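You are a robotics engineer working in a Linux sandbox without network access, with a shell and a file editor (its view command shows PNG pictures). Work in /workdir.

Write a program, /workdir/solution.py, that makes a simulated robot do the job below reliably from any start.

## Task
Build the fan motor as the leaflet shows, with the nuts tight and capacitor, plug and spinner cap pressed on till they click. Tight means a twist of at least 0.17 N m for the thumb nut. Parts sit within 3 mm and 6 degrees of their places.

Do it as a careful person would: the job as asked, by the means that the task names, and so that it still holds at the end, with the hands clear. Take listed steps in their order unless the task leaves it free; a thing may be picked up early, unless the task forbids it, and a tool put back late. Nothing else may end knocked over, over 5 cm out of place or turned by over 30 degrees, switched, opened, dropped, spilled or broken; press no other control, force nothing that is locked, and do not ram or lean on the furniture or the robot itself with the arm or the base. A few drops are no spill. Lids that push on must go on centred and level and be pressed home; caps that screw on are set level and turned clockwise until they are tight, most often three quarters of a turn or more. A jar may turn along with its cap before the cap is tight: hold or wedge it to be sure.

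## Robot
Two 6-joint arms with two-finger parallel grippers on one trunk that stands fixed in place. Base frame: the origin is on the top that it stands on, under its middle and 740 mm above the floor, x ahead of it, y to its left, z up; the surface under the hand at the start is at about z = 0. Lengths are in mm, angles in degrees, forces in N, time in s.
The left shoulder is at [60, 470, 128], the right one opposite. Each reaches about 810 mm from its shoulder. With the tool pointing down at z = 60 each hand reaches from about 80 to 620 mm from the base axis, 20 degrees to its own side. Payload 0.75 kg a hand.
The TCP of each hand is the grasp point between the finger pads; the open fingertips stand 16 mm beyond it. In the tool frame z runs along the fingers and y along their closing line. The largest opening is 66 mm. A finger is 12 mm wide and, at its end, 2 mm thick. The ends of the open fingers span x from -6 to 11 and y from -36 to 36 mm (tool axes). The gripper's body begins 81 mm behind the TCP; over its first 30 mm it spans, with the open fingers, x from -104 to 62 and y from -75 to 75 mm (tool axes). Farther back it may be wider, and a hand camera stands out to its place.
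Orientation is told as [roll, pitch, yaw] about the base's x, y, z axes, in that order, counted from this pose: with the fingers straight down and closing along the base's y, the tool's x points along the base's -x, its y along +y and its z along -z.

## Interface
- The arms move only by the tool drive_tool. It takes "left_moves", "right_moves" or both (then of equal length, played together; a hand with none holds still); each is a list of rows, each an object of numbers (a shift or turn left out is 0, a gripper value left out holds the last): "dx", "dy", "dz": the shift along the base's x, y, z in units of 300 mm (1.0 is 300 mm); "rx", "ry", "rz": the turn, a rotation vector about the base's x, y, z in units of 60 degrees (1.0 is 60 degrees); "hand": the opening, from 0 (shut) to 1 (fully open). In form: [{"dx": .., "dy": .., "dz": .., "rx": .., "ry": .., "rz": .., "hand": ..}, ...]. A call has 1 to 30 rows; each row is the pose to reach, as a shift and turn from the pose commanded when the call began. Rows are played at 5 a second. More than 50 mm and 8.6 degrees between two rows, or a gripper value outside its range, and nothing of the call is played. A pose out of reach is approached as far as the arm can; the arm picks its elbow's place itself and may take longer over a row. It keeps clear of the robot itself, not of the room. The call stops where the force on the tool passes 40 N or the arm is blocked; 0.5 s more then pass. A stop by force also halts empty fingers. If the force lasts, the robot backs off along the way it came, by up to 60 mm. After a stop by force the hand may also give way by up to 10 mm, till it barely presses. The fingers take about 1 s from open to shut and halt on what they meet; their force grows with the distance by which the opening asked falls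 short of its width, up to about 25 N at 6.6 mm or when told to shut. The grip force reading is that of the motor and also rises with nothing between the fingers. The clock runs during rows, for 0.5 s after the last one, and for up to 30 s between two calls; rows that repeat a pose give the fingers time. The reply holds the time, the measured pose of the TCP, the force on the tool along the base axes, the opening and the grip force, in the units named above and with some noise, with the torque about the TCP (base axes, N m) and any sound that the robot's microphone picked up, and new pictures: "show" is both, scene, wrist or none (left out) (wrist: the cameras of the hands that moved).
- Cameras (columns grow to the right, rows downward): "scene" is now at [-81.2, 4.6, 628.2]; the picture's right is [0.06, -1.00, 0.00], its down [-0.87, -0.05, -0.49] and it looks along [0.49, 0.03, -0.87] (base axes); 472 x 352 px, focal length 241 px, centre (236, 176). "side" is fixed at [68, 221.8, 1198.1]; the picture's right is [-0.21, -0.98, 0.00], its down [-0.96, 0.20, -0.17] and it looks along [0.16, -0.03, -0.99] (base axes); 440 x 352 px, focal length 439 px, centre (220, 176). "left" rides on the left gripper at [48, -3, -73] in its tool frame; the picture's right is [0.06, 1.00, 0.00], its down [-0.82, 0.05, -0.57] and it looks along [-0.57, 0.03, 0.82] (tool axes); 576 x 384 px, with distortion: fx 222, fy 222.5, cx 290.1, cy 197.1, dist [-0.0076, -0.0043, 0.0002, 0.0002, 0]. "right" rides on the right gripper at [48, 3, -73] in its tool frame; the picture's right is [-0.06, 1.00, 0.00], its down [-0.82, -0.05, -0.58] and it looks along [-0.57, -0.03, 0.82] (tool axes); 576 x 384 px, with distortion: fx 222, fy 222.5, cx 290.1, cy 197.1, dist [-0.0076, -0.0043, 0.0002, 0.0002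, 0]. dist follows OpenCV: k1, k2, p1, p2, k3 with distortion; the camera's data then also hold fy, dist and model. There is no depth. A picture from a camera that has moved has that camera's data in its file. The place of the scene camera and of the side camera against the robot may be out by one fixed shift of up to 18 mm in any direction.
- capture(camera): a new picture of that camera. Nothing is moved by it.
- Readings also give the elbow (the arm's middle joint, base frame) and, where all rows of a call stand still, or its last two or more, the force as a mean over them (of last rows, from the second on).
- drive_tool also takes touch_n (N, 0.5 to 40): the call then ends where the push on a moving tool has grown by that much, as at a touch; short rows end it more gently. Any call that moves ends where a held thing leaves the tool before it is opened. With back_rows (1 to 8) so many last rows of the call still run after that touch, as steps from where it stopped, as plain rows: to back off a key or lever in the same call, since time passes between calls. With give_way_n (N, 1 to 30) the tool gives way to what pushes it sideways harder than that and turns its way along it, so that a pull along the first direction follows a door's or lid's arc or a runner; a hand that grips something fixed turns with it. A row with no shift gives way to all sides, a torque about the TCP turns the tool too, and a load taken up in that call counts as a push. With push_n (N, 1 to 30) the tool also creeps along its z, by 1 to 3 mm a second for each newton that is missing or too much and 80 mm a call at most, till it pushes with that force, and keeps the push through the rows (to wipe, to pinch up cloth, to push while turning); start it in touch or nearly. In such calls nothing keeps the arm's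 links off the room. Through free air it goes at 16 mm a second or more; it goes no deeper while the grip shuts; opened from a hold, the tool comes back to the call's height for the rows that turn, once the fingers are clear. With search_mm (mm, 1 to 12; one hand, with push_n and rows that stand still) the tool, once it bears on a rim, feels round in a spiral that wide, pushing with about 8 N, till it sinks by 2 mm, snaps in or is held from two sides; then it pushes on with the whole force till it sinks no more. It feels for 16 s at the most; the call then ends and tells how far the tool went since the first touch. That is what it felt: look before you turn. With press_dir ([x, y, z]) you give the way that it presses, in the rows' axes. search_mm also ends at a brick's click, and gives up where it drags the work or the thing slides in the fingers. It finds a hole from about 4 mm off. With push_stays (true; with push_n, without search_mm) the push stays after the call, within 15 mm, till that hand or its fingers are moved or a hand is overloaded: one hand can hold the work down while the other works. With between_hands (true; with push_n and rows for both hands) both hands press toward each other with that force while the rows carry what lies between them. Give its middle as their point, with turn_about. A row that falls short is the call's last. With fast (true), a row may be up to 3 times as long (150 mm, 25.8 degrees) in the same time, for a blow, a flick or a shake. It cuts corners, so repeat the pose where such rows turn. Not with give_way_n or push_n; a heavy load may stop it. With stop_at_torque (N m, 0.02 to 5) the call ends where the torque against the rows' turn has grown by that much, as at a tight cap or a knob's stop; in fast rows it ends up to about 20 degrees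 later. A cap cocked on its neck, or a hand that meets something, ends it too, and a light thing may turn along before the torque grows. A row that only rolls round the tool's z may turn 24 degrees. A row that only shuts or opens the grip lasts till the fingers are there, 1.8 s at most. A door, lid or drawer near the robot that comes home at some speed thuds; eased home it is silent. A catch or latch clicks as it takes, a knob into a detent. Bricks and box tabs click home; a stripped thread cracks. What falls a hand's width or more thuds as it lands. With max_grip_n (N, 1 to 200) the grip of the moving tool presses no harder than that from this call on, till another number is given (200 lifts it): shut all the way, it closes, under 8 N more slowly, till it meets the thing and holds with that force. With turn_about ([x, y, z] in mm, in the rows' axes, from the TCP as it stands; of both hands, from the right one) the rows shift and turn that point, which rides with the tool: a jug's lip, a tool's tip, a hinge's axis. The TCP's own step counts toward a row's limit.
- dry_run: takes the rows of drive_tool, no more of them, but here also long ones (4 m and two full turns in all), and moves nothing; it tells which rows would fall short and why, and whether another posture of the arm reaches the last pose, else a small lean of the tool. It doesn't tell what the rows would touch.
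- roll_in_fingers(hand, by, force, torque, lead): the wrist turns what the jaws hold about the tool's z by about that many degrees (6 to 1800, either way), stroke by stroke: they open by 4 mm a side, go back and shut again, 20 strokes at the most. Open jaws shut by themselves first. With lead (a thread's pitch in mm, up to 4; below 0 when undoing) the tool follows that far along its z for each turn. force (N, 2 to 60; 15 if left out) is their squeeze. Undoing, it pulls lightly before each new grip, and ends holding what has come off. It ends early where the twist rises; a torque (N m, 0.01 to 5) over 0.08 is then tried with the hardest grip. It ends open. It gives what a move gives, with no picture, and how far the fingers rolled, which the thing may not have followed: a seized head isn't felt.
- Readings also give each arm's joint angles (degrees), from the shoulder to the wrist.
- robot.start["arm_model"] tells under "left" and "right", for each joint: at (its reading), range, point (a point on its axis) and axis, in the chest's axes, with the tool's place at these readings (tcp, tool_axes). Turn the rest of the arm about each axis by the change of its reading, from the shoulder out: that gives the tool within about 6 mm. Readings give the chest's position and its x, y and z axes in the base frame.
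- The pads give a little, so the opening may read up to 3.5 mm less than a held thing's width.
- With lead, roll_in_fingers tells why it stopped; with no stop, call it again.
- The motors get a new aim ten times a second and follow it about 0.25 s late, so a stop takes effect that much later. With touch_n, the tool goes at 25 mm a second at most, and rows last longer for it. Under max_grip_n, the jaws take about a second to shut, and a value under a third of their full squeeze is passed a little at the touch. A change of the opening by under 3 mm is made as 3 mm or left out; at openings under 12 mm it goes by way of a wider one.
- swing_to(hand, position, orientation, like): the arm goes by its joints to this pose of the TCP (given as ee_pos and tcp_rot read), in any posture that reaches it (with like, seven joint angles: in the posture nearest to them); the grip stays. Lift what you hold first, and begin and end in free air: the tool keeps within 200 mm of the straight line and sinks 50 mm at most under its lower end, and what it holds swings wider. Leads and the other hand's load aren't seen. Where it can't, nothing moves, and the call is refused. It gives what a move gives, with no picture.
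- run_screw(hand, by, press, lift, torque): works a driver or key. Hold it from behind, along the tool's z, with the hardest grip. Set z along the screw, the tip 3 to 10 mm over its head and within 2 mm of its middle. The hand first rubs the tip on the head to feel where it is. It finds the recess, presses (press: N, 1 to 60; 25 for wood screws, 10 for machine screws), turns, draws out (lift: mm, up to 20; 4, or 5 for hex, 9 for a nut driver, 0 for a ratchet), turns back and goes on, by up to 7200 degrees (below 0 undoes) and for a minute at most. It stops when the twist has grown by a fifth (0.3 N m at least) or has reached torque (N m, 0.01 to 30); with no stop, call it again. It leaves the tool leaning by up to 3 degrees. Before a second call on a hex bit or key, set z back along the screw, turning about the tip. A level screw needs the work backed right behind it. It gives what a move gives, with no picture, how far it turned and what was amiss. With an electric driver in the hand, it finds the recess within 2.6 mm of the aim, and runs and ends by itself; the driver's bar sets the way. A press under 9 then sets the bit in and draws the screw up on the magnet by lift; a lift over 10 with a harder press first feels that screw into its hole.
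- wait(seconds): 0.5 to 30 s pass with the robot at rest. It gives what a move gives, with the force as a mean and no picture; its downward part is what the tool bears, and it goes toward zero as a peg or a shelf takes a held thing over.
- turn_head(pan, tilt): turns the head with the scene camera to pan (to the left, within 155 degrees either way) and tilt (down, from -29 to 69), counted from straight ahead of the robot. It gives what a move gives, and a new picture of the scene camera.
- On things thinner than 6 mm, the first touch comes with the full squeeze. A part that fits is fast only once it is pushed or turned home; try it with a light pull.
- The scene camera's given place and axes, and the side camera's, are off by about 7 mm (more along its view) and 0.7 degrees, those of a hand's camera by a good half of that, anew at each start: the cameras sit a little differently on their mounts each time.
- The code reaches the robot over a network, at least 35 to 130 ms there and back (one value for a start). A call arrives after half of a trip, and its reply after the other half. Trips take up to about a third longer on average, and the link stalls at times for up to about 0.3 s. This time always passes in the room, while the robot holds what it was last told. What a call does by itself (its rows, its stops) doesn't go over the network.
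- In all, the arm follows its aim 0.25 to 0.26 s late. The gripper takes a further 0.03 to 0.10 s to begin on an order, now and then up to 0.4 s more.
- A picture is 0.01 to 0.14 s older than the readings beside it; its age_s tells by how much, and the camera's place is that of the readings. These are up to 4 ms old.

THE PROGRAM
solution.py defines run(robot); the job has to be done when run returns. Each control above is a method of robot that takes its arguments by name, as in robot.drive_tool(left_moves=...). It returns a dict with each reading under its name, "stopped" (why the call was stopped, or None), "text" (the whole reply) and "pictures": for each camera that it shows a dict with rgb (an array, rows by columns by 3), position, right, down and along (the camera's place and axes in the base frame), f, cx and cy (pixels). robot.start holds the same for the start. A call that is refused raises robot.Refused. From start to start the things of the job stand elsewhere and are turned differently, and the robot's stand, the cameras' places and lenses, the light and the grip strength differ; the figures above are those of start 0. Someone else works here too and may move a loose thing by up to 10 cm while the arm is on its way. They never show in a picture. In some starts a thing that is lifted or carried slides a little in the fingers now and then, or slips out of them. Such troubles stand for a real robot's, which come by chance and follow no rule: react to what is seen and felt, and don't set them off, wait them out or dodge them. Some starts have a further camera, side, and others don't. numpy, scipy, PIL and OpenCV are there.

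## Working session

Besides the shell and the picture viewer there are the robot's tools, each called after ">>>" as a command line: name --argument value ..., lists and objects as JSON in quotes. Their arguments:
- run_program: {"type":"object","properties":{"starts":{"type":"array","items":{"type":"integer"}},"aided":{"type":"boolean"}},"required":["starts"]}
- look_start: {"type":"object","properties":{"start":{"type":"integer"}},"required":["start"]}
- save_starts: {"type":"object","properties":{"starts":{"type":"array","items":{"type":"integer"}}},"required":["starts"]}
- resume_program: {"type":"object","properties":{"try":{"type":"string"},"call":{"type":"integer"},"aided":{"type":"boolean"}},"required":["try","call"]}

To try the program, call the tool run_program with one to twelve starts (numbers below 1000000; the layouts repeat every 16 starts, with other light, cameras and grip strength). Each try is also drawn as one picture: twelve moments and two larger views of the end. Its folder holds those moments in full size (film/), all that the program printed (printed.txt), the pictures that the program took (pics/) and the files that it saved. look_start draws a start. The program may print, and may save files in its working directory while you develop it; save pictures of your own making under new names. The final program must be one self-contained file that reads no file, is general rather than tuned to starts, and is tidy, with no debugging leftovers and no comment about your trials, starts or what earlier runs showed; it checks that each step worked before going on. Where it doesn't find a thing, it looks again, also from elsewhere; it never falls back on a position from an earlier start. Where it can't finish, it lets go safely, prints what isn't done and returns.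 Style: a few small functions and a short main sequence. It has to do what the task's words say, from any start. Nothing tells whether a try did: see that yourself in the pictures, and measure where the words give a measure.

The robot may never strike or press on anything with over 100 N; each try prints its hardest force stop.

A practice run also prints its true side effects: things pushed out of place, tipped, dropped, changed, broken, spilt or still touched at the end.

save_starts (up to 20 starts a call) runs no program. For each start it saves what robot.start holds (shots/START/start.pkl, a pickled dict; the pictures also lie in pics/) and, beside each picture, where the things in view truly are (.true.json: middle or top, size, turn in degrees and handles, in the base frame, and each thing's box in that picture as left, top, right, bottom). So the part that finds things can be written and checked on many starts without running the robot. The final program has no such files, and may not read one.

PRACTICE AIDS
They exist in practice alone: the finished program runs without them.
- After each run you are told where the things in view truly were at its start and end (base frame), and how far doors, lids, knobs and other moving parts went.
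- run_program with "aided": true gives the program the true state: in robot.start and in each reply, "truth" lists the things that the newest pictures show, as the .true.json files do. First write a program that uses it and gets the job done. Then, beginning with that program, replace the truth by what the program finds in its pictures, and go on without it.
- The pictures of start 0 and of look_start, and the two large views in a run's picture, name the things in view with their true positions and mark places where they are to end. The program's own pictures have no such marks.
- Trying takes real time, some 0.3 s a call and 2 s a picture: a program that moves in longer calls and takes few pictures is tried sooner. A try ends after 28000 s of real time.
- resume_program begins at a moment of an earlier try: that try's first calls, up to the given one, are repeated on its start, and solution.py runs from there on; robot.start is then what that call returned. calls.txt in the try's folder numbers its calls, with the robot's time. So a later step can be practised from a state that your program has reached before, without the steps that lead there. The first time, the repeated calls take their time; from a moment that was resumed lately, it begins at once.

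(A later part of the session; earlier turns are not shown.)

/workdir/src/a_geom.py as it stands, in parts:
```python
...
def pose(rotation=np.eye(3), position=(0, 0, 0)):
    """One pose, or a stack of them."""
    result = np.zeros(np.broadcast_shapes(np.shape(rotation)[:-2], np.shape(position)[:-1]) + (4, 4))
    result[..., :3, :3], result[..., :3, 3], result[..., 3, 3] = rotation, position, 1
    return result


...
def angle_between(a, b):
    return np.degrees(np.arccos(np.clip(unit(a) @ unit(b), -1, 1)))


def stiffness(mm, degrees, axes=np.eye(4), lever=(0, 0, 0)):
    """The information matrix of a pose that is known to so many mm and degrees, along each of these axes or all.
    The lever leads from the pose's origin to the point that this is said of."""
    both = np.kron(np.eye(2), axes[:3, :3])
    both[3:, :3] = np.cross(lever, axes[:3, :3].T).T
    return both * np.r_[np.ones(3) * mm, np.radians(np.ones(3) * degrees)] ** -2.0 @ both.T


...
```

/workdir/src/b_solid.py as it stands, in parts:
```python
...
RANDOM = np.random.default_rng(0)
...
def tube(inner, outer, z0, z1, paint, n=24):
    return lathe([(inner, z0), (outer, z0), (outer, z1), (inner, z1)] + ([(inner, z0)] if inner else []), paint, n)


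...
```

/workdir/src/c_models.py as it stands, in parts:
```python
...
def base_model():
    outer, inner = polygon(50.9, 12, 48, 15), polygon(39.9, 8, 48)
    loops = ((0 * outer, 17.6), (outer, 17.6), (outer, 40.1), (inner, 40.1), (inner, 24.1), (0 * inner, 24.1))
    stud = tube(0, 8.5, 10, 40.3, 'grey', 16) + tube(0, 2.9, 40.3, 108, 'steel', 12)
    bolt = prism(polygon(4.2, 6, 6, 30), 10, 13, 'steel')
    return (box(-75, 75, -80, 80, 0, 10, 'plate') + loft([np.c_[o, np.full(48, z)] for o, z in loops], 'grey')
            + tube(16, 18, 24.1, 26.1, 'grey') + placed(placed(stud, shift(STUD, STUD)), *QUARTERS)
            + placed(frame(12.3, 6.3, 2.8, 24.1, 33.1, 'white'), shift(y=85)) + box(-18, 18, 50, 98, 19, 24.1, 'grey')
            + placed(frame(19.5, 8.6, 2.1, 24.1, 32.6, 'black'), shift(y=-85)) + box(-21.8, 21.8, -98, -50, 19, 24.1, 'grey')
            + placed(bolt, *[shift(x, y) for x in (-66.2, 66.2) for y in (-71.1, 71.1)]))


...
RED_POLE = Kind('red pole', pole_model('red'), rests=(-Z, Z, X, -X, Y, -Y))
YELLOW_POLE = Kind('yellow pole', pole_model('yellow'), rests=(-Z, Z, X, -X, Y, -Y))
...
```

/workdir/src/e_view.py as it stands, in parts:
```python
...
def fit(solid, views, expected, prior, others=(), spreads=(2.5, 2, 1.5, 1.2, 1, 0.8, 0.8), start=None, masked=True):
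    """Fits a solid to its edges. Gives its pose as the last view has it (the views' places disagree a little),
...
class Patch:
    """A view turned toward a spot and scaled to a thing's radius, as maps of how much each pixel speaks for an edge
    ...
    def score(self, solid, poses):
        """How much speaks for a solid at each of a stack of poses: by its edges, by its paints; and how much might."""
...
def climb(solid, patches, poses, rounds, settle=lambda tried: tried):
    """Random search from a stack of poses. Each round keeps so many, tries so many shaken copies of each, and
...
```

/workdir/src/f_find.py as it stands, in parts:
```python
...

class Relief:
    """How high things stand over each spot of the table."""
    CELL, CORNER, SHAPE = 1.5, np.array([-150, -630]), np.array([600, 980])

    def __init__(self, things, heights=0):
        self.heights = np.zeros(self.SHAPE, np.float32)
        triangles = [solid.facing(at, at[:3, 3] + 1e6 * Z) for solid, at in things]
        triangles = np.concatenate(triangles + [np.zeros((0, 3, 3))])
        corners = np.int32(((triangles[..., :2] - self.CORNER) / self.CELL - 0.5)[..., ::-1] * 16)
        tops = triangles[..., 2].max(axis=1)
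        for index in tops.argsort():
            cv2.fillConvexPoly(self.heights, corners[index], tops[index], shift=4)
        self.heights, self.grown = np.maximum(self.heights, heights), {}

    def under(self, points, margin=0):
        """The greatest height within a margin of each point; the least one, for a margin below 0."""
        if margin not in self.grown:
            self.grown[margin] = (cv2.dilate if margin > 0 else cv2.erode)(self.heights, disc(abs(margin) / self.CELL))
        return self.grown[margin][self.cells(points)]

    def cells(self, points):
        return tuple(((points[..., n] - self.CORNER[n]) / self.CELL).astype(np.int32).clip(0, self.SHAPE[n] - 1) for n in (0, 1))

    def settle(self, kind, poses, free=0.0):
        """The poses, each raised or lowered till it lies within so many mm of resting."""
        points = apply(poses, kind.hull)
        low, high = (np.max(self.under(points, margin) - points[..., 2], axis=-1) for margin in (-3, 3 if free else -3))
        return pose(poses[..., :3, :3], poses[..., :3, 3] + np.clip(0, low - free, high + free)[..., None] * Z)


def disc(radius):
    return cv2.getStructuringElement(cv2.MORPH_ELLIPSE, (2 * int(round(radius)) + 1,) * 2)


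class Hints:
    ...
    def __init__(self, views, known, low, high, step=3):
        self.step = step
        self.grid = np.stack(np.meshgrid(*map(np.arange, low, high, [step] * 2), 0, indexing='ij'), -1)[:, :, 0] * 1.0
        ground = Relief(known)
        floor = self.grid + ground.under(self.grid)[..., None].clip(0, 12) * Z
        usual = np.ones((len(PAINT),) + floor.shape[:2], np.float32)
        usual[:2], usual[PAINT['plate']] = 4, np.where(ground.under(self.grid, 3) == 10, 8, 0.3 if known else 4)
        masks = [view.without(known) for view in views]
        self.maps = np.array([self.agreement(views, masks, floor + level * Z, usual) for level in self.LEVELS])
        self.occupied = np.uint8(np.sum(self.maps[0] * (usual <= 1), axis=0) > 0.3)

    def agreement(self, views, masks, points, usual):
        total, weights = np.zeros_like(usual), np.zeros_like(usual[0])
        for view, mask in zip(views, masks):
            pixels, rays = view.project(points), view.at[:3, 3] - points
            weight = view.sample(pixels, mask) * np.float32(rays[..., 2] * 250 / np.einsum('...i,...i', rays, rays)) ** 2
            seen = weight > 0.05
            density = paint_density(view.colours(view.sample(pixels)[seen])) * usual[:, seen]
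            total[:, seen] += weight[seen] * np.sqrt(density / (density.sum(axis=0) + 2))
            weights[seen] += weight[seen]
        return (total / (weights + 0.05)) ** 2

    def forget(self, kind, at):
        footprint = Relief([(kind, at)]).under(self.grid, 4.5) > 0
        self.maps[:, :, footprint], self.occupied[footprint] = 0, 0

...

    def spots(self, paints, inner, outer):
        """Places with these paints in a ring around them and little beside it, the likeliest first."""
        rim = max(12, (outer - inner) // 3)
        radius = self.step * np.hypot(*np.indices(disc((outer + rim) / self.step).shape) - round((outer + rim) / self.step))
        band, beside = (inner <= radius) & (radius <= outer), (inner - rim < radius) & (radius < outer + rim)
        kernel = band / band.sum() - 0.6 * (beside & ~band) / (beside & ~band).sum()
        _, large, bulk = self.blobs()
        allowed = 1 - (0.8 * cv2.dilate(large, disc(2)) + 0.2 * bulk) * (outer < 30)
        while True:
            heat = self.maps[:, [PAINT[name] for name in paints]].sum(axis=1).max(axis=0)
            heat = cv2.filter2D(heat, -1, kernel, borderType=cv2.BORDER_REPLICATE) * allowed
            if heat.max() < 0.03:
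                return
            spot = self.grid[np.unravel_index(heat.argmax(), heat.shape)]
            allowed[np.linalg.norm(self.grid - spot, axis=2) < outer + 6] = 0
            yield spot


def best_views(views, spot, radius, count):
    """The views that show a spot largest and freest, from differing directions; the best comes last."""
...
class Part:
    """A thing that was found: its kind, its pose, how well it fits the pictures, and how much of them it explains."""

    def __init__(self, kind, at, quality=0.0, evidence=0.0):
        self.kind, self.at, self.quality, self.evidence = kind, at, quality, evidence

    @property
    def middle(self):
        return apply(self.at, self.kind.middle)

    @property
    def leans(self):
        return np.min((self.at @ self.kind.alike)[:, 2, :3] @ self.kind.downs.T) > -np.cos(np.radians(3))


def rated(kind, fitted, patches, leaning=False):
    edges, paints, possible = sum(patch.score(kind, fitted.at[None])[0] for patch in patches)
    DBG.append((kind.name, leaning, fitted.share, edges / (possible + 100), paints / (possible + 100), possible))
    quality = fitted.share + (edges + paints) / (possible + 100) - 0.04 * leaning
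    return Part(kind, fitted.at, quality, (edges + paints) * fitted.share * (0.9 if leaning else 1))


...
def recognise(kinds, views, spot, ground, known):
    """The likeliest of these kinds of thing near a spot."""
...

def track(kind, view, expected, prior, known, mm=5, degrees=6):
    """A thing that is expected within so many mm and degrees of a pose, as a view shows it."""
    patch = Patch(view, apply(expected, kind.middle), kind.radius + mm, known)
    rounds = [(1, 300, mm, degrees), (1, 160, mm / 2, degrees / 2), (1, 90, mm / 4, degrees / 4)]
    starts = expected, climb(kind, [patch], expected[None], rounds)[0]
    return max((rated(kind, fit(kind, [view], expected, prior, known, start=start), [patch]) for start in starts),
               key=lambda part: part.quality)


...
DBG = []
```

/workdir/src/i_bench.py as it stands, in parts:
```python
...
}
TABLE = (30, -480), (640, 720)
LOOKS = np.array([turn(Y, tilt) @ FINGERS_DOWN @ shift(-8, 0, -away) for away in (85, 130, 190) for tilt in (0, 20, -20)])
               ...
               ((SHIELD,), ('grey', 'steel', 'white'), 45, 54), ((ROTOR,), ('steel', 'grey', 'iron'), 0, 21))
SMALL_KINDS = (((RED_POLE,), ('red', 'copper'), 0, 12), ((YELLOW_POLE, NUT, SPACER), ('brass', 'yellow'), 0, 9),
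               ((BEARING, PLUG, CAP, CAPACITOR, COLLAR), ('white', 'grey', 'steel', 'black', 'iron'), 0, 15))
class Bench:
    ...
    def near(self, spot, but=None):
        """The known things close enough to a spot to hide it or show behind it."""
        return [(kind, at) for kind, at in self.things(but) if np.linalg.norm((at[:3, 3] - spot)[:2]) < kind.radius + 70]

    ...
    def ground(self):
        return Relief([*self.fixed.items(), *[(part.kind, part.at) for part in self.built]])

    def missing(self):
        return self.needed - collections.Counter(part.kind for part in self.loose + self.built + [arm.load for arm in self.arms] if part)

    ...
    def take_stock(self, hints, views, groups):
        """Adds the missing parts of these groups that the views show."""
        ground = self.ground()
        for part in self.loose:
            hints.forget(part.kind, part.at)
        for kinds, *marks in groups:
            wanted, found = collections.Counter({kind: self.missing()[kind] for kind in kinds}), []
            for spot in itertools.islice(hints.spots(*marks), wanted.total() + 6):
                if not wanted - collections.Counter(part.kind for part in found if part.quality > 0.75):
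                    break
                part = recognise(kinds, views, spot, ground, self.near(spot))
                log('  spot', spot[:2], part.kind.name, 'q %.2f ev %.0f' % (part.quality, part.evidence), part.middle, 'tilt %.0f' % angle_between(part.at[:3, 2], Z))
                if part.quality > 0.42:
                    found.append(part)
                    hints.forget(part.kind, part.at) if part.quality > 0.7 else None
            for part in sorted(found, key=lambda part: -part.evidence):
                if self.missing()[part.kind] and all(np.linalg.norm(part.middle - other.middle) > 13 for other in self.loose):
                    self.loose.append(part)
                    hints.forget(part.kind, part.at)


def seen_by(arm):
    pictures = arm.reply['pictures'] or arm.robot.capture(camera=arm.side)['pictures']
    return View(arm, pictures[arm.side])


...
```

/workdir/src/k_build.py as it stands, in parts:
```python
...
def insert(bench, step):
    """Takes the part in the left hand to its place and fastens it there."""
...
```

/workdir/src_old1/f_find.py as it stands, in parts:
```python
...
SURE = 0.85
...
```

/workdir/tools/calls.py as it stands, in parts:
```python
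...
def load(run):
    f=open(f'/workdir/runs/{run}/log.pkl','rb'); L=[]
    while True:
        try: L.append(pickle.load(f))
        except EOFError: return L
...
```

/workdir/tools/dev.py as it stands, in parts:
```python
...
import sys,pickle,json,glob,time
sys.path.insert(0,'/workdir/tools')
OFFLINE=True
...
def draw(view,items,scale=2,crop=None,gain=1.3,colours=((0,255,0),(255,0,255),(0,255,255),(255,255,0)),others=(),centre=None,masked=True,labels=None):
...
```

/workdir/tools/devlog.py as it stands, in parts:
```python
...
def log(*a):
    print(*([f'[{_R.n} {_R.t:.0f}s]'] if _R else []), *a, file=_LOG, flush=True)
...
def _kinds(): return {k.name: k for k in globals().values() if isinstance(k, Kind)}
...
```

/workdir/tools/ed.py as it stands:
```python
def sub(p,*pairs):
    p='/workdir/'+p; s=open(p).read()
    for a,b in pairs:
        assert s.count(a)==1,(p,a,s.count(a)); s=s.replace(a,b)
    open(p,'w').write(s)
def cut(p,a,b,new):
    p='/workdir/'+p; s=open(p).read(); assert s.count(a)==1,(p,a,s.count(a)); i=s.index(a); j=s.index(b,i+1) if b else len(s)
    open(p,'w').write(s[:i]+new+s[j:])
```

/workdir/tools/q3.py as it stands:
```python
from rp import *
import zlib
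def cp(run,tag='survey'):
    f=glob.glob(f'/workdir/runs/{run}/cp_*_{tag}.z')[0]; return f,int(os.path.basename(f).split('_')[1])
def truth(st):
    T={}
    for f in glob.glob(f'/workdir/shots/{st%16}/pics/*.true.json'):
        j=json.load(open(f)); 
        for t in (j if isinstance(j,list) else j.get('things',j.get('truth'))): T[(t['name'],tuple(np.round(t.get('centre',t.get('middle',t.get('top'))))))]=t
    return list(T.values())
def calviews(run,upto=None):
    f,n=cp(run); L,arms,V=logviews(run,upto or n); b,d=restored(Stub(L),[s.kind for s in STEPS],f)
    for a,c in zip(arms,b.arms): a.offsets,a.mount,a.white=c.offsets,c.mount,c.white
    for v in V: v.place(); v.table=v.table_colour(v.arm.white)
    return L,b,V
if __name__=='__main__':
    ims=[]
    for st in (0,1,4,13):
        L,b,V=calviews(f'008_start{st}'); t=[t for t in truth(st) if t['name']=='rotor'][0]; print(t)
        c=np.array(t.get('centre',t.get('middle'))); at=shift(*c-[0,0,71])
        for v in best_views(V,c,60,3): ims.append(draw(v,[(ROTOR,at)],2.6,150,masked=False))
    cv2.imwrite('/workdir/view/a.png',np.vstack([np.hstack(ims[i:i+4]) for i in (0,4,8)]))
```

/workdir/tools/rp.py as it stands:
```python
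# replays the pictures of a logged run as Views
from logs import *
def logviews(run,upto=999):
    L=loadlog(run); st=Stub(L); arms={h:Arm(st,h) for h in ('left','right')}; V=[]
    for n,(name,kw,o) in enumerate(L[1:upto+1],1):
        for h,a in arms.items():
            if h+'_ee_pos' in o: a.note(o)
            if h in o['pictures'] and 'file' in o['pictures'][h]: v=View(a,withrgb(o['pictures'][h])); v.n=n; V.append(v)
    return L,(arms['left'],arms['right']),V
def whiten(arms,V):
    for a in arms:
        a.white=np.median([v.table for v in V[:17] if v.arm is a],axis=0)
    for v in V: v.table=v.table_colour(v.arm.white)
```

```bash
cd /workdir; cat > tools/ip.py <<'E'
# ip.py RUN:kind:x,y ... : show the best views of a spot and the recognised pose
from q3 import *
import dev
K=dev._kinds(); rows=[]
for a in sys.argv[1:]:
    run,names,xy=a.split(':'); L,b,V=calviews(run); spot=np.r_[eval(xy),0.]; kinds=[k for n in names.split(',') for m,k in K.items() if n in m]
    d=pickle.load(open(f'/tmp/inv_{run}.pkl','rb')); b.loose=[Part(K[p[0]],*p[1:]) for p in d['loose']]; b.loose=[p for p in b.loose if np.linalg.norm((p.middle-spot)[:2])>20]
    DBG.clear(); p=recognise(kinds,V,spot,b.ground(),b.near(spot)); print(a,p.kind.name,'q %.2f'%p.quality,p.middle,'tilt %.0f'%angle_between(p.at[:3,2],Z),[np.round(d[2:],2).tolist() for d in DBG])
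    r=max(k.radius for k in kinds); c=spot+(b.ground().under(spot,-3)+min(r*.6,kinds[0].middle[2]))*Z; vs=best_views(V,c,r,3)
    ims=[draw(v,[(p.kind,p.at)],3,100,centre=c) for v in vs]; print('   ',[(v.n,v.arm.side,round(np.linalg.norm(v.at[:3,3]-c))) for v in vs])
    rows.append(np.hstack(ims+[ims[0]*0]*(3-len(ims))))
if len(rows)%2: rows.append(rows[0]*0)
cv2.imwrite('/workdir/view/a.png',np.vstack([np.hstack(rows[i:i+2]) for i in range(0,len(rows),2)]))
E
python3 tools/ip.py 012_start0:red:174,-84 012_start2:red:138,228 012_start6:red:501,-124 008_start4:red:476,-192 007_start7:red:176,-234 012_start10:yellow:459,-270 007_start5:bearing:389,261 008_start4:nut:179,-201
```

```text
012_start0:red:174,-84 red pole q -0.05 [177.68 -94.31  25.25] tilt 180 [[0.1, -0.05, -0.1, 1108.53]]
    [(46, 'left', 210), (54, 'left', 176), (53, 'left', 160)]
012_start2:red:138,228 red pole q 0.14 [135.51 230.86  14.02] tilt 90 [[0.15, -0.03, 0.02, 1480.5]]
    [(15, 'left', 344), (75, 'left', 159), (76, 'left', 152)]
012_start6:red:501,-124 red pole q 0.39 [ 500.81 -124.06   25.11] tilt 0 [[0.31, 0.02, 0.06, 1191.37], [0.31, 0.02, 0.06, 1191.37]]
    [(48, 'right', 256), (57, 'right', 162), (55, 'right', 158)]
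008_start4:red:476,-192 red pole q 0.50 [ 458.34 -175.16   17.42] tilt 90 [[0.28, 0.11, 0.11, 1375.97], [0.1, -0.02, 0.08, 1378.25]]
    [(5, 'right', 325), (77, 'right', 164), (75, 'right', 145)]
007_start7:red:176,-234 red pole q 0.39 [ 176.63 -235.09   25.63] tilt 0 [[0.3, 0.04, 0.04, 1192.12], [0.3, 0.04, 0.05, 1187.09]]
    [(4, 'right', 303), (49, 'left', 203), (55, 'right', 167)]
012_start10:yellow:459,-270 yellow pole q -0.35 [ 434.68 -251.     25.37] tilt 0 [[0.06, -0.17, -0.25, 910.85]]
    [(79, 'right', 214), (69, 'right', 154), (67, 'right', 146)]
007_start5:bearing:389,261 bearing q 0.80 [389.88 261.37  14.04] tilt 0 [[0.45, 0.26, 0.1, 1332.45], [0.4, 0.23, 0.09, 1385.43]]
    [(18, 'left', 275), (38, 'left', 236), (40, 'left', 167)]
008_start4:nut:179,-201 thumb nut q 0.80 [ 177.54 -201.7    11.17] tilt 90 [[0.46, 0.07, 0.27, 730.33], [0.47, 0.08, 0.28, 754.71]]
    [(66, 'right', 173), (65, 'right', 169), (60, 'left', 144)]
```

View /workdir/view/a.png

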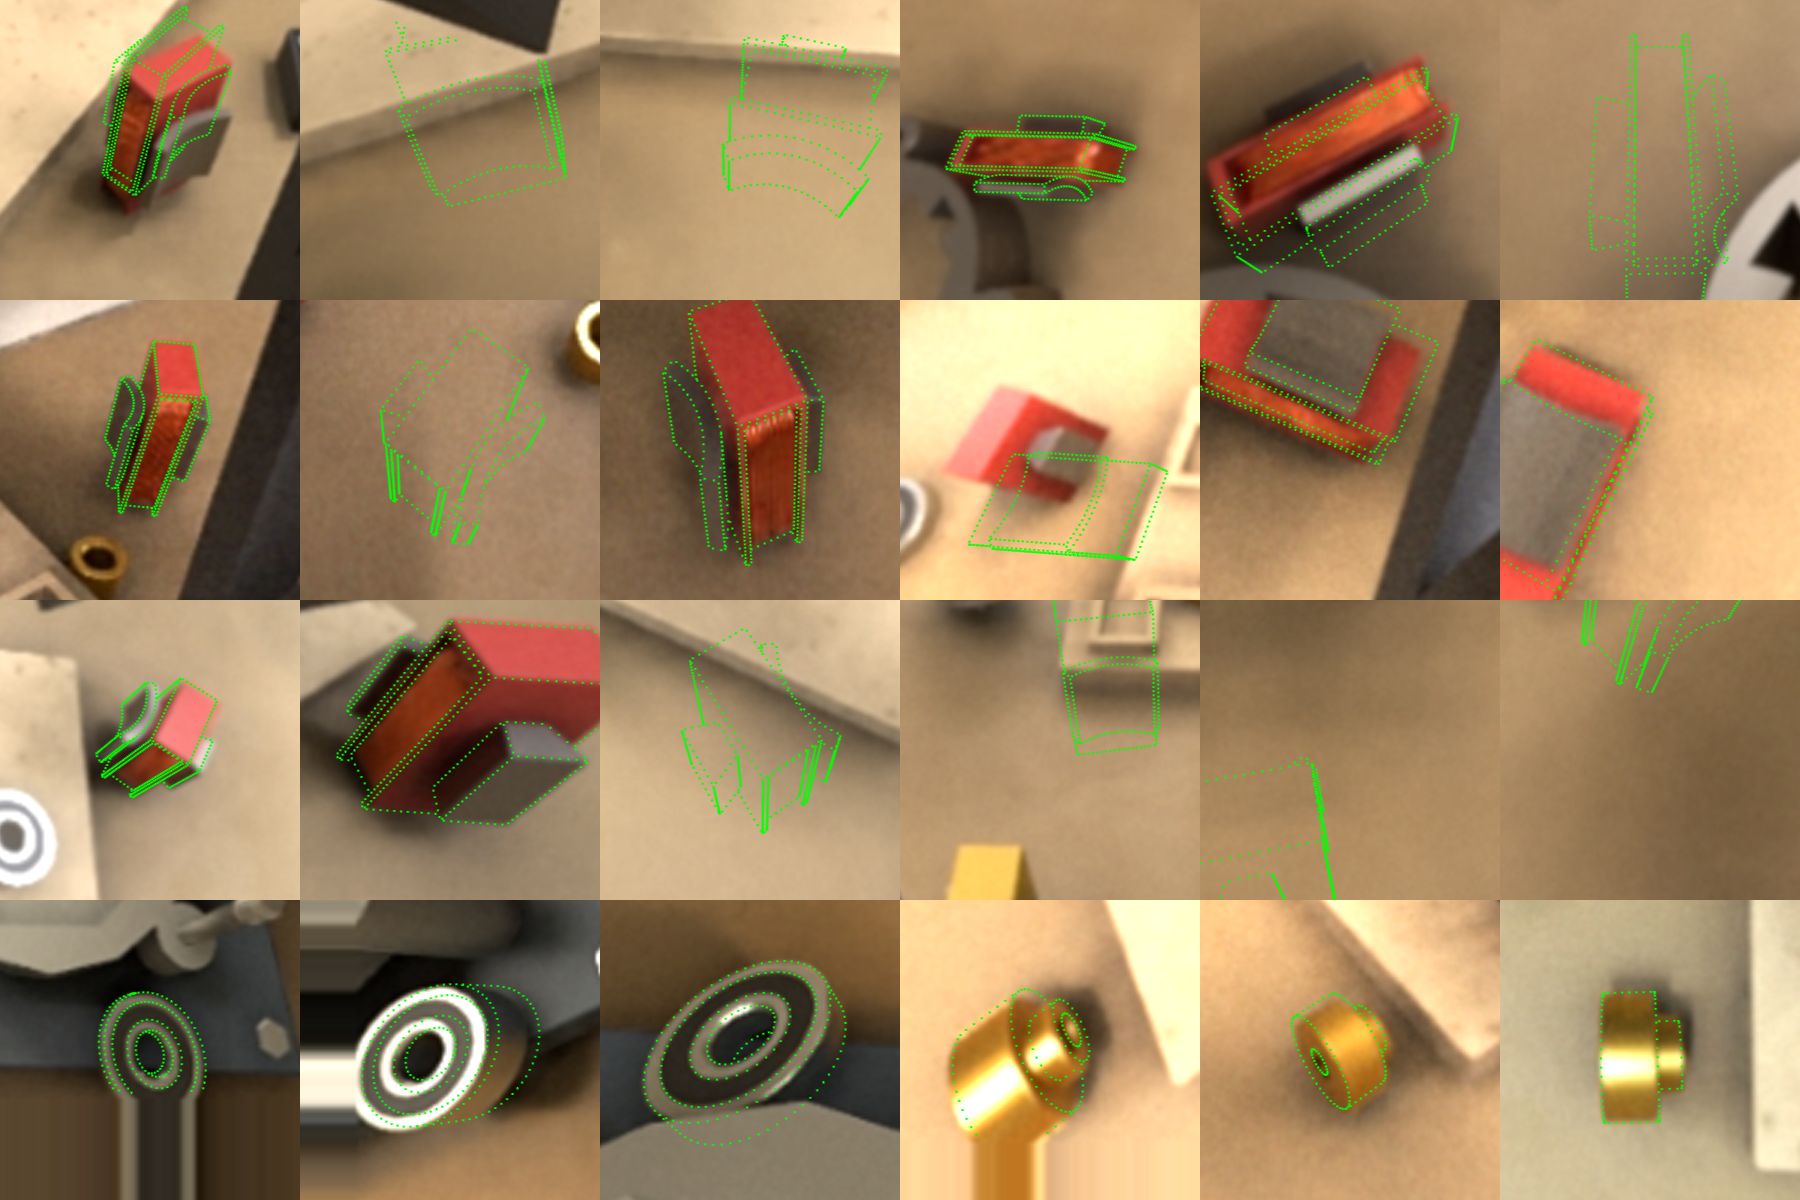

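```bash
cd /workdir; cat tools/ed.py; for r in 007_start5 007_start7 012_start12 008_start4; do echo == $r; grep -n 'spot' /tmp/inv_$r.txt | grep -v 'impeller\|yoke\|shield\|rotor\|pole\|nut\|spacer' | sed 's/  */ /g; s/\[ /[/g' | head -12; done; python3 tools/ph.py 5 12 4 >/dev/null
```

```text
def sub(p,*pairs):
    p='/workdir/'+p; s=open(p).read()
    for a,b in pairs:
        assert s.count(a)==1,(p,a,s.count(a)); s=s.replace(a,b)
    open(p,'w').write(s)
def cut(p,a,b,new):
    p='/workdir/'+p; s=open(p).read(); assert s.count(a)==1,(p,a,s.count(a)); i=s.index(a); j=s.index(b,i+1) if b else len(s)
    open(p,'w').write(s[:i]+new+s[j:])
== 007_start5
44: spot [111. 135.] plug q 0.86 ev 143 [112.44 130.76 5.03] tilt 90
45: spot [273. -150.] spinner cap q 0.92 ev 139 [272.25 -148.62 23.36] tilt 0
46: spot [321. 81.] bearing q 0.99 ev 288 [320.76 79.3 15.73] tilt 0
47: spot [30. -30.] capacitor q 0.56 ev 87 [38.62 -15.96 19.22] tilt 90
48: spot [423. 162.] capacitor q 0.84 ev 232 [421.03 169.22 6.71] tilt 91
49: spot [39. -9.] capacitor q 0.57 ev 92 [39.74 -13.39 19.3 ] tilt 90
50: spot [483. -267.] capacitor q 0.72 ev 101 [490.05 -263.07 21.04] tilt 135
51: spot [483. -306.] capacitor q 0.60 ev 102 [494.58 -307.25 23.87] tilt 131
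52: spot [300. 168.] plug q 0.24 ev -0 [309.64 184.71 57.09] tilt 0
53: spot [39. 12.] capacitor q 0.55 ev 86 [41.57 -7.96 19.18] tilt 90
54: spot [483. -327.] capacitor q 0.57 ev 103 [505.12 -332.3 15.21] tilt 180
55: spot [483. -351.] capacitor q 0.60 ev 117 [505.58 -345.2 14.76] tilt 180
== 007_start7
40: spot [105. 75.] plug q 1.04 ev 230 [101.95 72.55 5.94] tilt 90
41: spot [474. -297.] spinner cap q 1.16 ev 210 [474.61 -296.29 11.59] tilt 0
42: spot [183. 153.] bearing q 0.95 ev 263 [182.79 151.72 4.01] tilt 0
43: spot [231. -195.] bearing q 0.88 ev 211 [231.14 -195.58 14.84] tilt 1
44: spot [306. -15.] capacitor q 0.78 ev 196 [308.97 -12.79 19.27] tilt 90
45: spot [36. -12.] capacitor q 0.52 ev 82 [25.27 -25.69 19.27] tilt 90
46: spot [480. -390.] plug q 0.38 ev 29 [501.87 -393.45 9.19] tilt 84
47: spot [480. -423.] plug q 0.58 ev 58 [493.02 -422.39 16.31] tilt 155
48: spot [312. -375.] capacitor q 0.42 ev 52 [316.05 -380.72 18.1 ] tilt 14
49: spot [36. 9.] capacitor q 0.34 ev 43 [29.64 -16.82 20.47] tilt 52
50: spot [315. -396.] capacitor q 0.46 ev 56 [319.59 -395.03 15.16] tilt 0
51: spot [480. 201.] plug q 0.65 ev 87 [495.8 196.8 15.01] tilt 159
== 012_start12
42: spot [207. 105.] plug q 0.96 ev 206 [210.24 105.16 5.38] tilt 90
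43: spot [279. -210.] spinner cap q 0.85 ev 115 [278.9 -208.12 22.85] tilt 0
44: spot [441. 123.] bearing q 0.91 ev 232 [442.15 123.57 3.81] tilt 0
45: spot [30. -30.] capacitor q 0.59 ev 118 [11.91 -17.62 19.84] tilt 137
46: spot [342. -144.] bearing q 0.86 ev 196 [341.67 -143.59 14.98] tilt 0
47: spot [42. -6.] capacitor q 0.50 ev 75 [36.01 5.05 18.72] tilt 27
48: spot [420. -84.] drive collar q 0.72 ev 71 [417.26 -81.61 16.81] tilt 0
49: spot [30. 21.] capacitor q 0.54 ev 102 [34.64 1.2 20.26] tilt 46
50: spot [480. -354.] plug q 0.64 ev 81 [492.68 -356.86 17.87] tilt 169
51: spot [312. -378.] capacitor q 0.46 ev 53 [316.06 -385.26 19.01] tilt 90
52: spot [318. -417.] capacitor q 0.46 ev 76 [317.65 -404.7 17.6 ] tilt 53
53: spot [96. 357.] capacitor q 0.32 ev 29 [82.47 380.26 7.55] tilt 90
== 008_start4
30: spot [108. -120.] plug q 0.99 ev 212 [111.11 -117.91 5.64] tilt 90
31: spot [531. -165.] bearing q 1.00 ev 279 [529.84 -164.45 4.04] tilt 0
32: spot [255. -195.] capacitor q 0.98 ev 290 [253.95 -190.64 18.63] tilt 91
33: spot [228. 204.] bearing q 1.03 ev 298 [229.68 203.86 10.14] tilt 151
34: spot [225. 6.] spinner cap q 0.57 ev 41 [224.73 6.71 23.12] tilt 0
35: spot [102. 156.] drive collar q 0.97 ev 131 [102.17 154.98 4.79] tilt 0
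36: spot [30. -45.] capacitor q 0.45 ev 46 [16.31 -31.22 19.2 ] tilt 30
37: spot [315. -345.] capacitor q 0.48 ev 73 [317.81 -339.98 7.68] tilt 90
38: spot [54. -3.] capacitor q 0.35 ev 26 [43.03 -13.09 22.88] tilt 104
39: spot [483. -354.] spinner cap q 0.56 ev 54 [496.69 -360.51 18.79] tilt 51
40: spot [51. -36.] capacitor q 0.34 ev 27 [31.12 -22.78 22.94] tilt 100
41: spot [585. -69.] spinner cap q 0.56 ev 52 [593.77 -59.93 20.51] tilt 49
```

View /workdir/view/a.png

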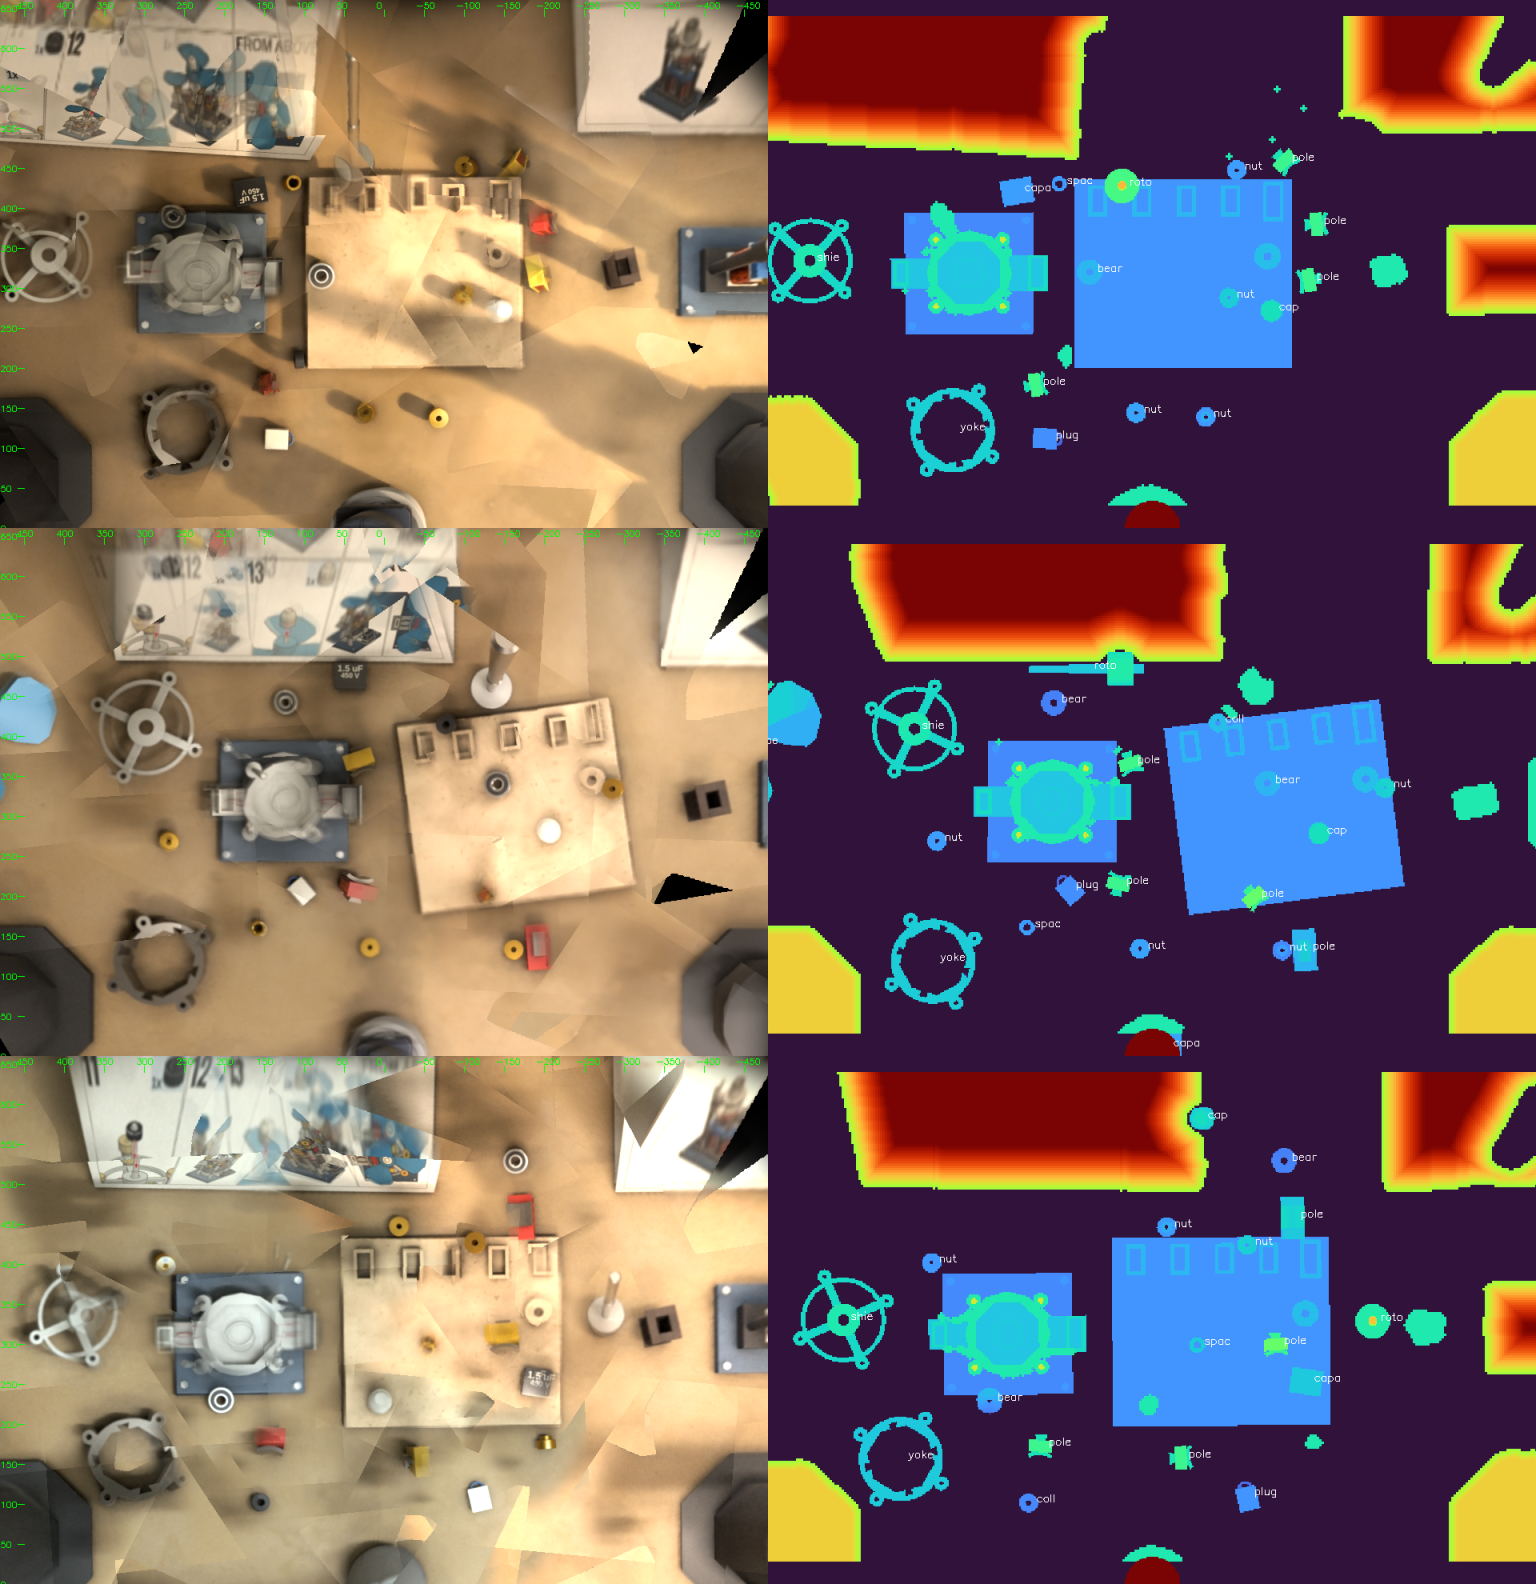

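```bash
cd /workdir; cp -r src src_old4; cat > /tmp/e.py <<'E'
import sys; sys.path.insert(0,'/workdir/tools')
from ed import *
cut('src/f_find.py',"        self.occupied = np.uint8(np.sum","    def agreement",'''        self.occupied = np.uint8(np.sum(self.maps[0] * (usual <= 1), axis=0) > 0.3)
        self.leaflets = np.maximum.accumulate(self.blobs()[2] * (self.grid[..., 0] > 400), axis=0)
        self.clear(cv2.dilate(self.leaflets, disc(2)) | (np.linalg.norm(self.grid, axis=2) < MAST_FOOT + 10))

''')
cut('src/f_find.py',"    def forget(self","    def spots(self",'''    def clear(self, mask):
        self.maps[:, :, mask > 0], self.occupied[mask > 0] = 0, 0

    def forget(self, kind, at):
        self.clear(Relief([(kind, at)]).under(self.grid, 4.5))

    def blobs(self):
        """Where something stands that is more than a speck, where it is large, and the bulk of what is large."""
        some = cv2.morphologyEx(cv2.morphologyEx(self.occupied, cv2.MORPH_OPEN, disc(1)), cv2.MORPH_CLOSE, disc(2))
        _, labels, stats, _ = cv2.connectedComponentsWithStats(some)
        large = some * (stats[labels, cv2.CC_STAT_AREA] * self.step ** 2 > 4000)
        closed = cv2.morphologyEx(large, cv2.MORPH_CLOSE, disc(9 / self.step))
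        return some, large, cv2.morphologyEx(closed, cv2.MORPH_OPEN, np.ones((60 // self.step | 1,) * 2))

    def heights(self):
        """A guess at the height of unknown things, as for a Relief. Leaflets lean back on their stands."""
        some, large, _ = self.blobs()
        inward = cv2.distanceTransform(cv2.morphologyEx(large, cv2.MORPH_CLOSE, disc(5)), cv2.DIST_L2, 3) * self.step
        beside_arm = np.hypot(self.grid[..., 0], np.abs(self.grid[..., 1]) - 470) < 240
        heights = np.max([some * 40.0, (inward > 0) * (60 + 3 * inward).clip(0, np.where(beside_arm, 130, 250)),
                          cv2.dilate(self.leaflets * (20 + 1.75 * self.step * self.leaflets.cumsum(axis=0)).clip(0, 290), None)], axis=0)
        scale, corner = self.step / Relief.CELL, (self.grid[0, 0, :2] - Relief.CORNER) / Relief.CELL - 0.5
        return cv2.warpAffine(np.float32(heights), np.c_[scale * np.eye(2), corner[::-1]], tuple(Relief.SHAPE[::-1]),
                              flags=cv2.INTER_NEAREST)

''')
sub('src/f_find.py',("allowed = 1 - (0.8 * cv2.dilate(large, disc(2)) + 0.2 * bulk) * (outer < 30)","allowed = (1 - 0.5 * large * (outer < 30)) * (1 - cv2.dilate(bulk, disc(4)) * (outer < 30))"),
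 ("class Relief:","MAST_FOOT = 58\n\n\nclass Relief:"))
cut('src/f_find.py',"def rated(","def track(",'''def rated(kind, fitted, patches):
    edges, paints, possible = sum(patch.score(kind, fitted.at[None])[0] for patch in patches)
    DBG.append((kind.name, round(angle_between(fitted.at[:3, 2], Z)), fitted.share, edges / (possible + 100), paints / (possible + 100), possible))
    return Part(kind, fitted.at, fitted.share + (edges + paints) / (possible + 100), (edges + paints) * fitted.share)


Guess = collections.namedtuple('Guess', 'score kind at leaning odds')


def guessed(kind, rest, patches, spot, ground):
    """The pose near a spot in which a kind of thing best explains some patches, on one of its rests or, if none is
    given, leaning. Things seldom lean or stand on their heads."""
    leaning, size = rest is None, kind.radius
    count = (4000 if leaning else 900) // min(len(kind.alike), 3)
    yaws = Rotation.from_rotvec(RANDOM.uniform(0, 2 * np.pi, (count, 1)) * Z).as_matrix()
    rotations = Rotation.random(count, RANDOM).as_matrix() if leaning else yaws @ rest[:3, :3]
    middles = spot + RANDOM.normal(size=(count, 3)) * (size / 4 + 1) * [1, 1, 0]
    rounds = [(keep * (1 + 3 * leaning), copies, size * mm, degrees * np.array([leaning, leaning, 1])) for keep, copies, mm, degrees in
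              ((12, 14, 0.1, 10), (5, 20, 0.06, 6), (2, 24, 0.035, 3.5), (1, 24, 0.02, 2))]
    at = climb(kind, patches, ground.settle(kind, pose(rotations, middles - rotations @ kind.middle)), rounds,
               lambda tried: ground.settle(kind, tried, 1.5))[0]
    odds = (0.9 if leaning else 1) * (0.8 if (at @ kind.alike)[:, 2, 2].max() < -0.5 else 1)
    return Guess(odds * sum(patch.score(kind, at[None])[0, :2].sum() for patch in patches), kind, at, leaning, odds)


def recognise(kinds, views, spot, ground, known):
    """The likeliest of these kinds of thing near a spot."""
    def fitted(guess):
        expected, prior = ((guess.at, stiffness((4, 4, 1), 8)) if guess.leaning else
                           (ground.settle(guess.kind, guess.at), stiffness((4, 4, 0.3), (0.5, 0.5, 8))))
        part = rated(guess.kind, fit(guess.kind, views, expected, prior, known, (2, 1.5, 1.2, 1), guess.at), patches)
        return Part(part.kind, part.at, part.quality - 0.4 * (1 - guess.odds), part.evidence * guess.odds)

    radius = max(kind.radius for kind in kinds)
    centre = spot * [1, 1, 0] + (ground.under(spot, -3) + min(radius * 0.6, kinds[0].middle[2])) * Z
    views = best_views(views, centre, radius, 3)
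    if not views:
        return Part(kinds[0], pose(position=spot))
    patches = [Patch(view, centre, radius + 4, known) for view in views]
    guesses = sorted((guessed(kind, rest, patches, spot, ground) for kind in kinds for rest in kind.rests), key=lambda guess: -guess.score)
    best = max((fitted(guess) for guess in guesses[:4] if guess is guesses[0] or guess.score > 0.6 * guesses[0].score),
               key=lambda part: part.evidence)
    uneven = ground.under(best.middle, 24) - ground.under(best.middle, -24) > 2
    if radius < 40 and best.quality > 0.2 and (uneven or best.quality < 0.7):
        leaning = [guessed(kind, None, patches, best.middle, ground) for kind in list(dict.fromkeys(guess.kind for guess in guesses))[:3]]
        best = max([best] + [fitted(guess) for guess in leaning if guess.score > 0.7 * guesses[0].score], key=lambda part: part.evidence)
    return best


''')
sub('src/i_bench.py',("SMALL_KINDS = (((RED_POLE,), ('red', 'copper'), 0, 12),","SMALL_KINDS = (((RED_POLE, YELLOW_POLE), ('red', 'copper'), 0, 12),"))
cut('src/i_bench.py',"        for kinds, *marks in groups:","\n\ndef seen_by",'''        found = []
        for kinds, *marks in groups:
            wanted = collections.Counter({kind: self.missing()[kind] for kind in kinds})
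            for spot in itertools.islice(hints.spots(*marks), wanted.total() + 6):
                if not wanted - collections.Counter(part.kind for part in found if part.quality > SURE):
                    break
                part = recognise(kinds, views, spot, ground, self.near(spot))
                log('  spot', spot[:2], part.kind.name, 'q %.2f ev %.0f' % (part.quality, part.evidence), part.middle, 'tilt %.0f' % angle_between(part.at[:3, 2], Z))
                if part.quality > LIKELY and all(part.evidence > other.evidence for other in found if part.overlaps(other)):
                    found = [other for other in found if not part.overlaps(other)] + [part]
                    hints.forget(part.kind, part.at) if part.quality > SURE else None
        for part in sorted(found, key=lambda part: -part.quality):
            if self.missing()[part.kind] and not any(map(part.overlaps, self.loose)):
                self.loose.append(part)
                hints.forget(part.kind, part.at)
''')
sub('src/i_bench.py',("TABLE = (30","SURE, LIKELY = 0.64, 0.5\nTABLE = (30"))
sub('src/f_find.py',("    @property\n    def leans","    def overlaps(self, other):\n        return np.linalg.norm((self.middle - other.middle)[:2]) < 16\n\n    @property\n    def leans"))
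sub('src/c_models.py',("tube(16, 18, 24.1, 26.1, 'grey')","tube(15.6, 17.8, 24.1, 28.1, 'grey')"))
E
python3 /tmp/e.py; cat > tools/invall.sh <<'E'
cd /workdir; (python3 tools/inv.py 012_start0 012_start1 012_start2 012_start6 012_start8 012_start9 012_start10 012_start12 > /tmp/i1.txt 2>&1 &  python3 tools/inv.py 008_start4 007_start5 007_start7 007_start11 008_start13 007_start14 007_start15 011_start9 > /tmp/i2.txt 2>&1; wait); cat /tmp/i1.txt /tmp/i2.txt
E
bash tools/invall.sh
```

```text
012_start0 31s n=18 minq=0.64 MISS red pole [172 -84 26] t0 || plug [ 232 -284 10] t126 q1.01; capacitor [ 138 -158  5] t91 q1.00; spinner c [ 364 -247 25] t15 q0.81
012_start1 20s n=19 minq=0.64 || plug [142 63 5] t90 q1.01; spinner c [ 297 -242 23] t0 q0.95; capacitor [ 393 -300  7] t90 q0.90
012_start2 25s n=18 minq=0.62 MISS red pole [138 231 14] t90 || spinner c [ 443 -173 12] t0 q1.23; plug [370 0 5] t90 q1.10; capacitor [ 142 -202 11] t88 q0.73
012_start6 28s n=18 minq=0.56 MISS red pole [ 501 -124 26] t0; POSE impeller [357 550 13] t0 got [334 546 17] t1 q1.01 || plug [226 21 6] t90 q1.08; spinner c [140 95 12] t0 q1.08; capacitor [ 226 -191 18] t90 q0.84
012_start8 28s n=19 minq=0.70 || spinner c [ 274 -214 23] t0 q1.06; capacitor [ 486 -240  8] t90 q0.93; plug [414 -99 17] t90 q0.92
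012_start9 24s n=19 minq=0.70 || spinner c [260 25 13] t90 q1.16; plug [385 84 15] t90 q1.04; capacitor [ 203 -170 19] t90 q0.93
012_start10 33s n=18 minq=0.59 MISS yellow pole [ 459 -270 26] t0; MISS thumb nut [ 172 -150 11] t90 || spinner c [ 221 -272 17] t30 q1.04; plug [ 549 -132  5] t90 q0.96; capacitor [ 164 -203 13] t88 q0.79; yellow po [ 534 -274 24] t0 q0.74
012_start12 23s n=19 minq=0.67 || plug [210 105 5] t90 q0.95; spinner c [ 279 -208 23] t0 q0.87; capacitor [475 42 8] t90 q0.76
008_start4 40s n=19 minq=0.50 MISS red pole [ 476 -192 26] t0 || plug [ 111 -118  6] t90 q0.99; capacitor [ 254 -192 18] t91 q0.98; spinner c [225 7 23] t0 q0.58; red pole [ 458 -174 15] t89 q0.50
007_start5 36s n=17 minq=0.59 MISS bearing [389 261 15] t0 || spinner c [ 272 -149 23] t0 q0.93; plug [112 131 5] t90 q0.81
007_start7 27s n=17 minq=0.66 MISS red pole [ 176 -234 26] t0; MISS drive collar [228 172 11] t90 || spinner c [ 475 -296 12] t0 q1.17; plug [102 73 6] t90 q1.05; capacitor [309 -13 19] t90 q0.79
007_start11 37s n=18 minq=0.60 MISS drive collar [179 202 5] t0 || plug [ 446 -322  6] t90 q0.91; spinner c [251 154 11] t180 q0.87; capacitor [373 46 19] t90 q0.83
008_start13 24s n=19 minq=0.65 || plug [452 41 5] t90 q1.03; capacitor [ 175 -253  7] t90 q0.93; spinner c [282 37 16] t28 q0.89
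007_start14 25s n=19 minq=0.66 || plug [ 355 -282 17] t90 q1.11; spinner c [ 319 -351 11] t0 q1.10; spacer [187 57 7] t0 q0.77
numpy/_core/fromnumeric.py:3860: RuntimeWarning: Mean of empty slice.
  return _methods._mean(a, axis=axis, dtype=dtype,
numpy/_core/_methods.py:136: RuntimeWarning: invalid value encountered in divide
  ret = um.true_divide(
007_start15 34s n=19 minq=0.62 || plug [215 2 17] t90 q1.03; spinner c [355 164 22] t0 q0.98; capacitor [223 53 19] t89 q0.98
011_start9 24s n=19 minq=0.51 || spinner c [259 25 13] t90 q1.22; plug [385 84 15] t90 q1.06; capacitor [ 281 -476 15] t180 q0.51
```

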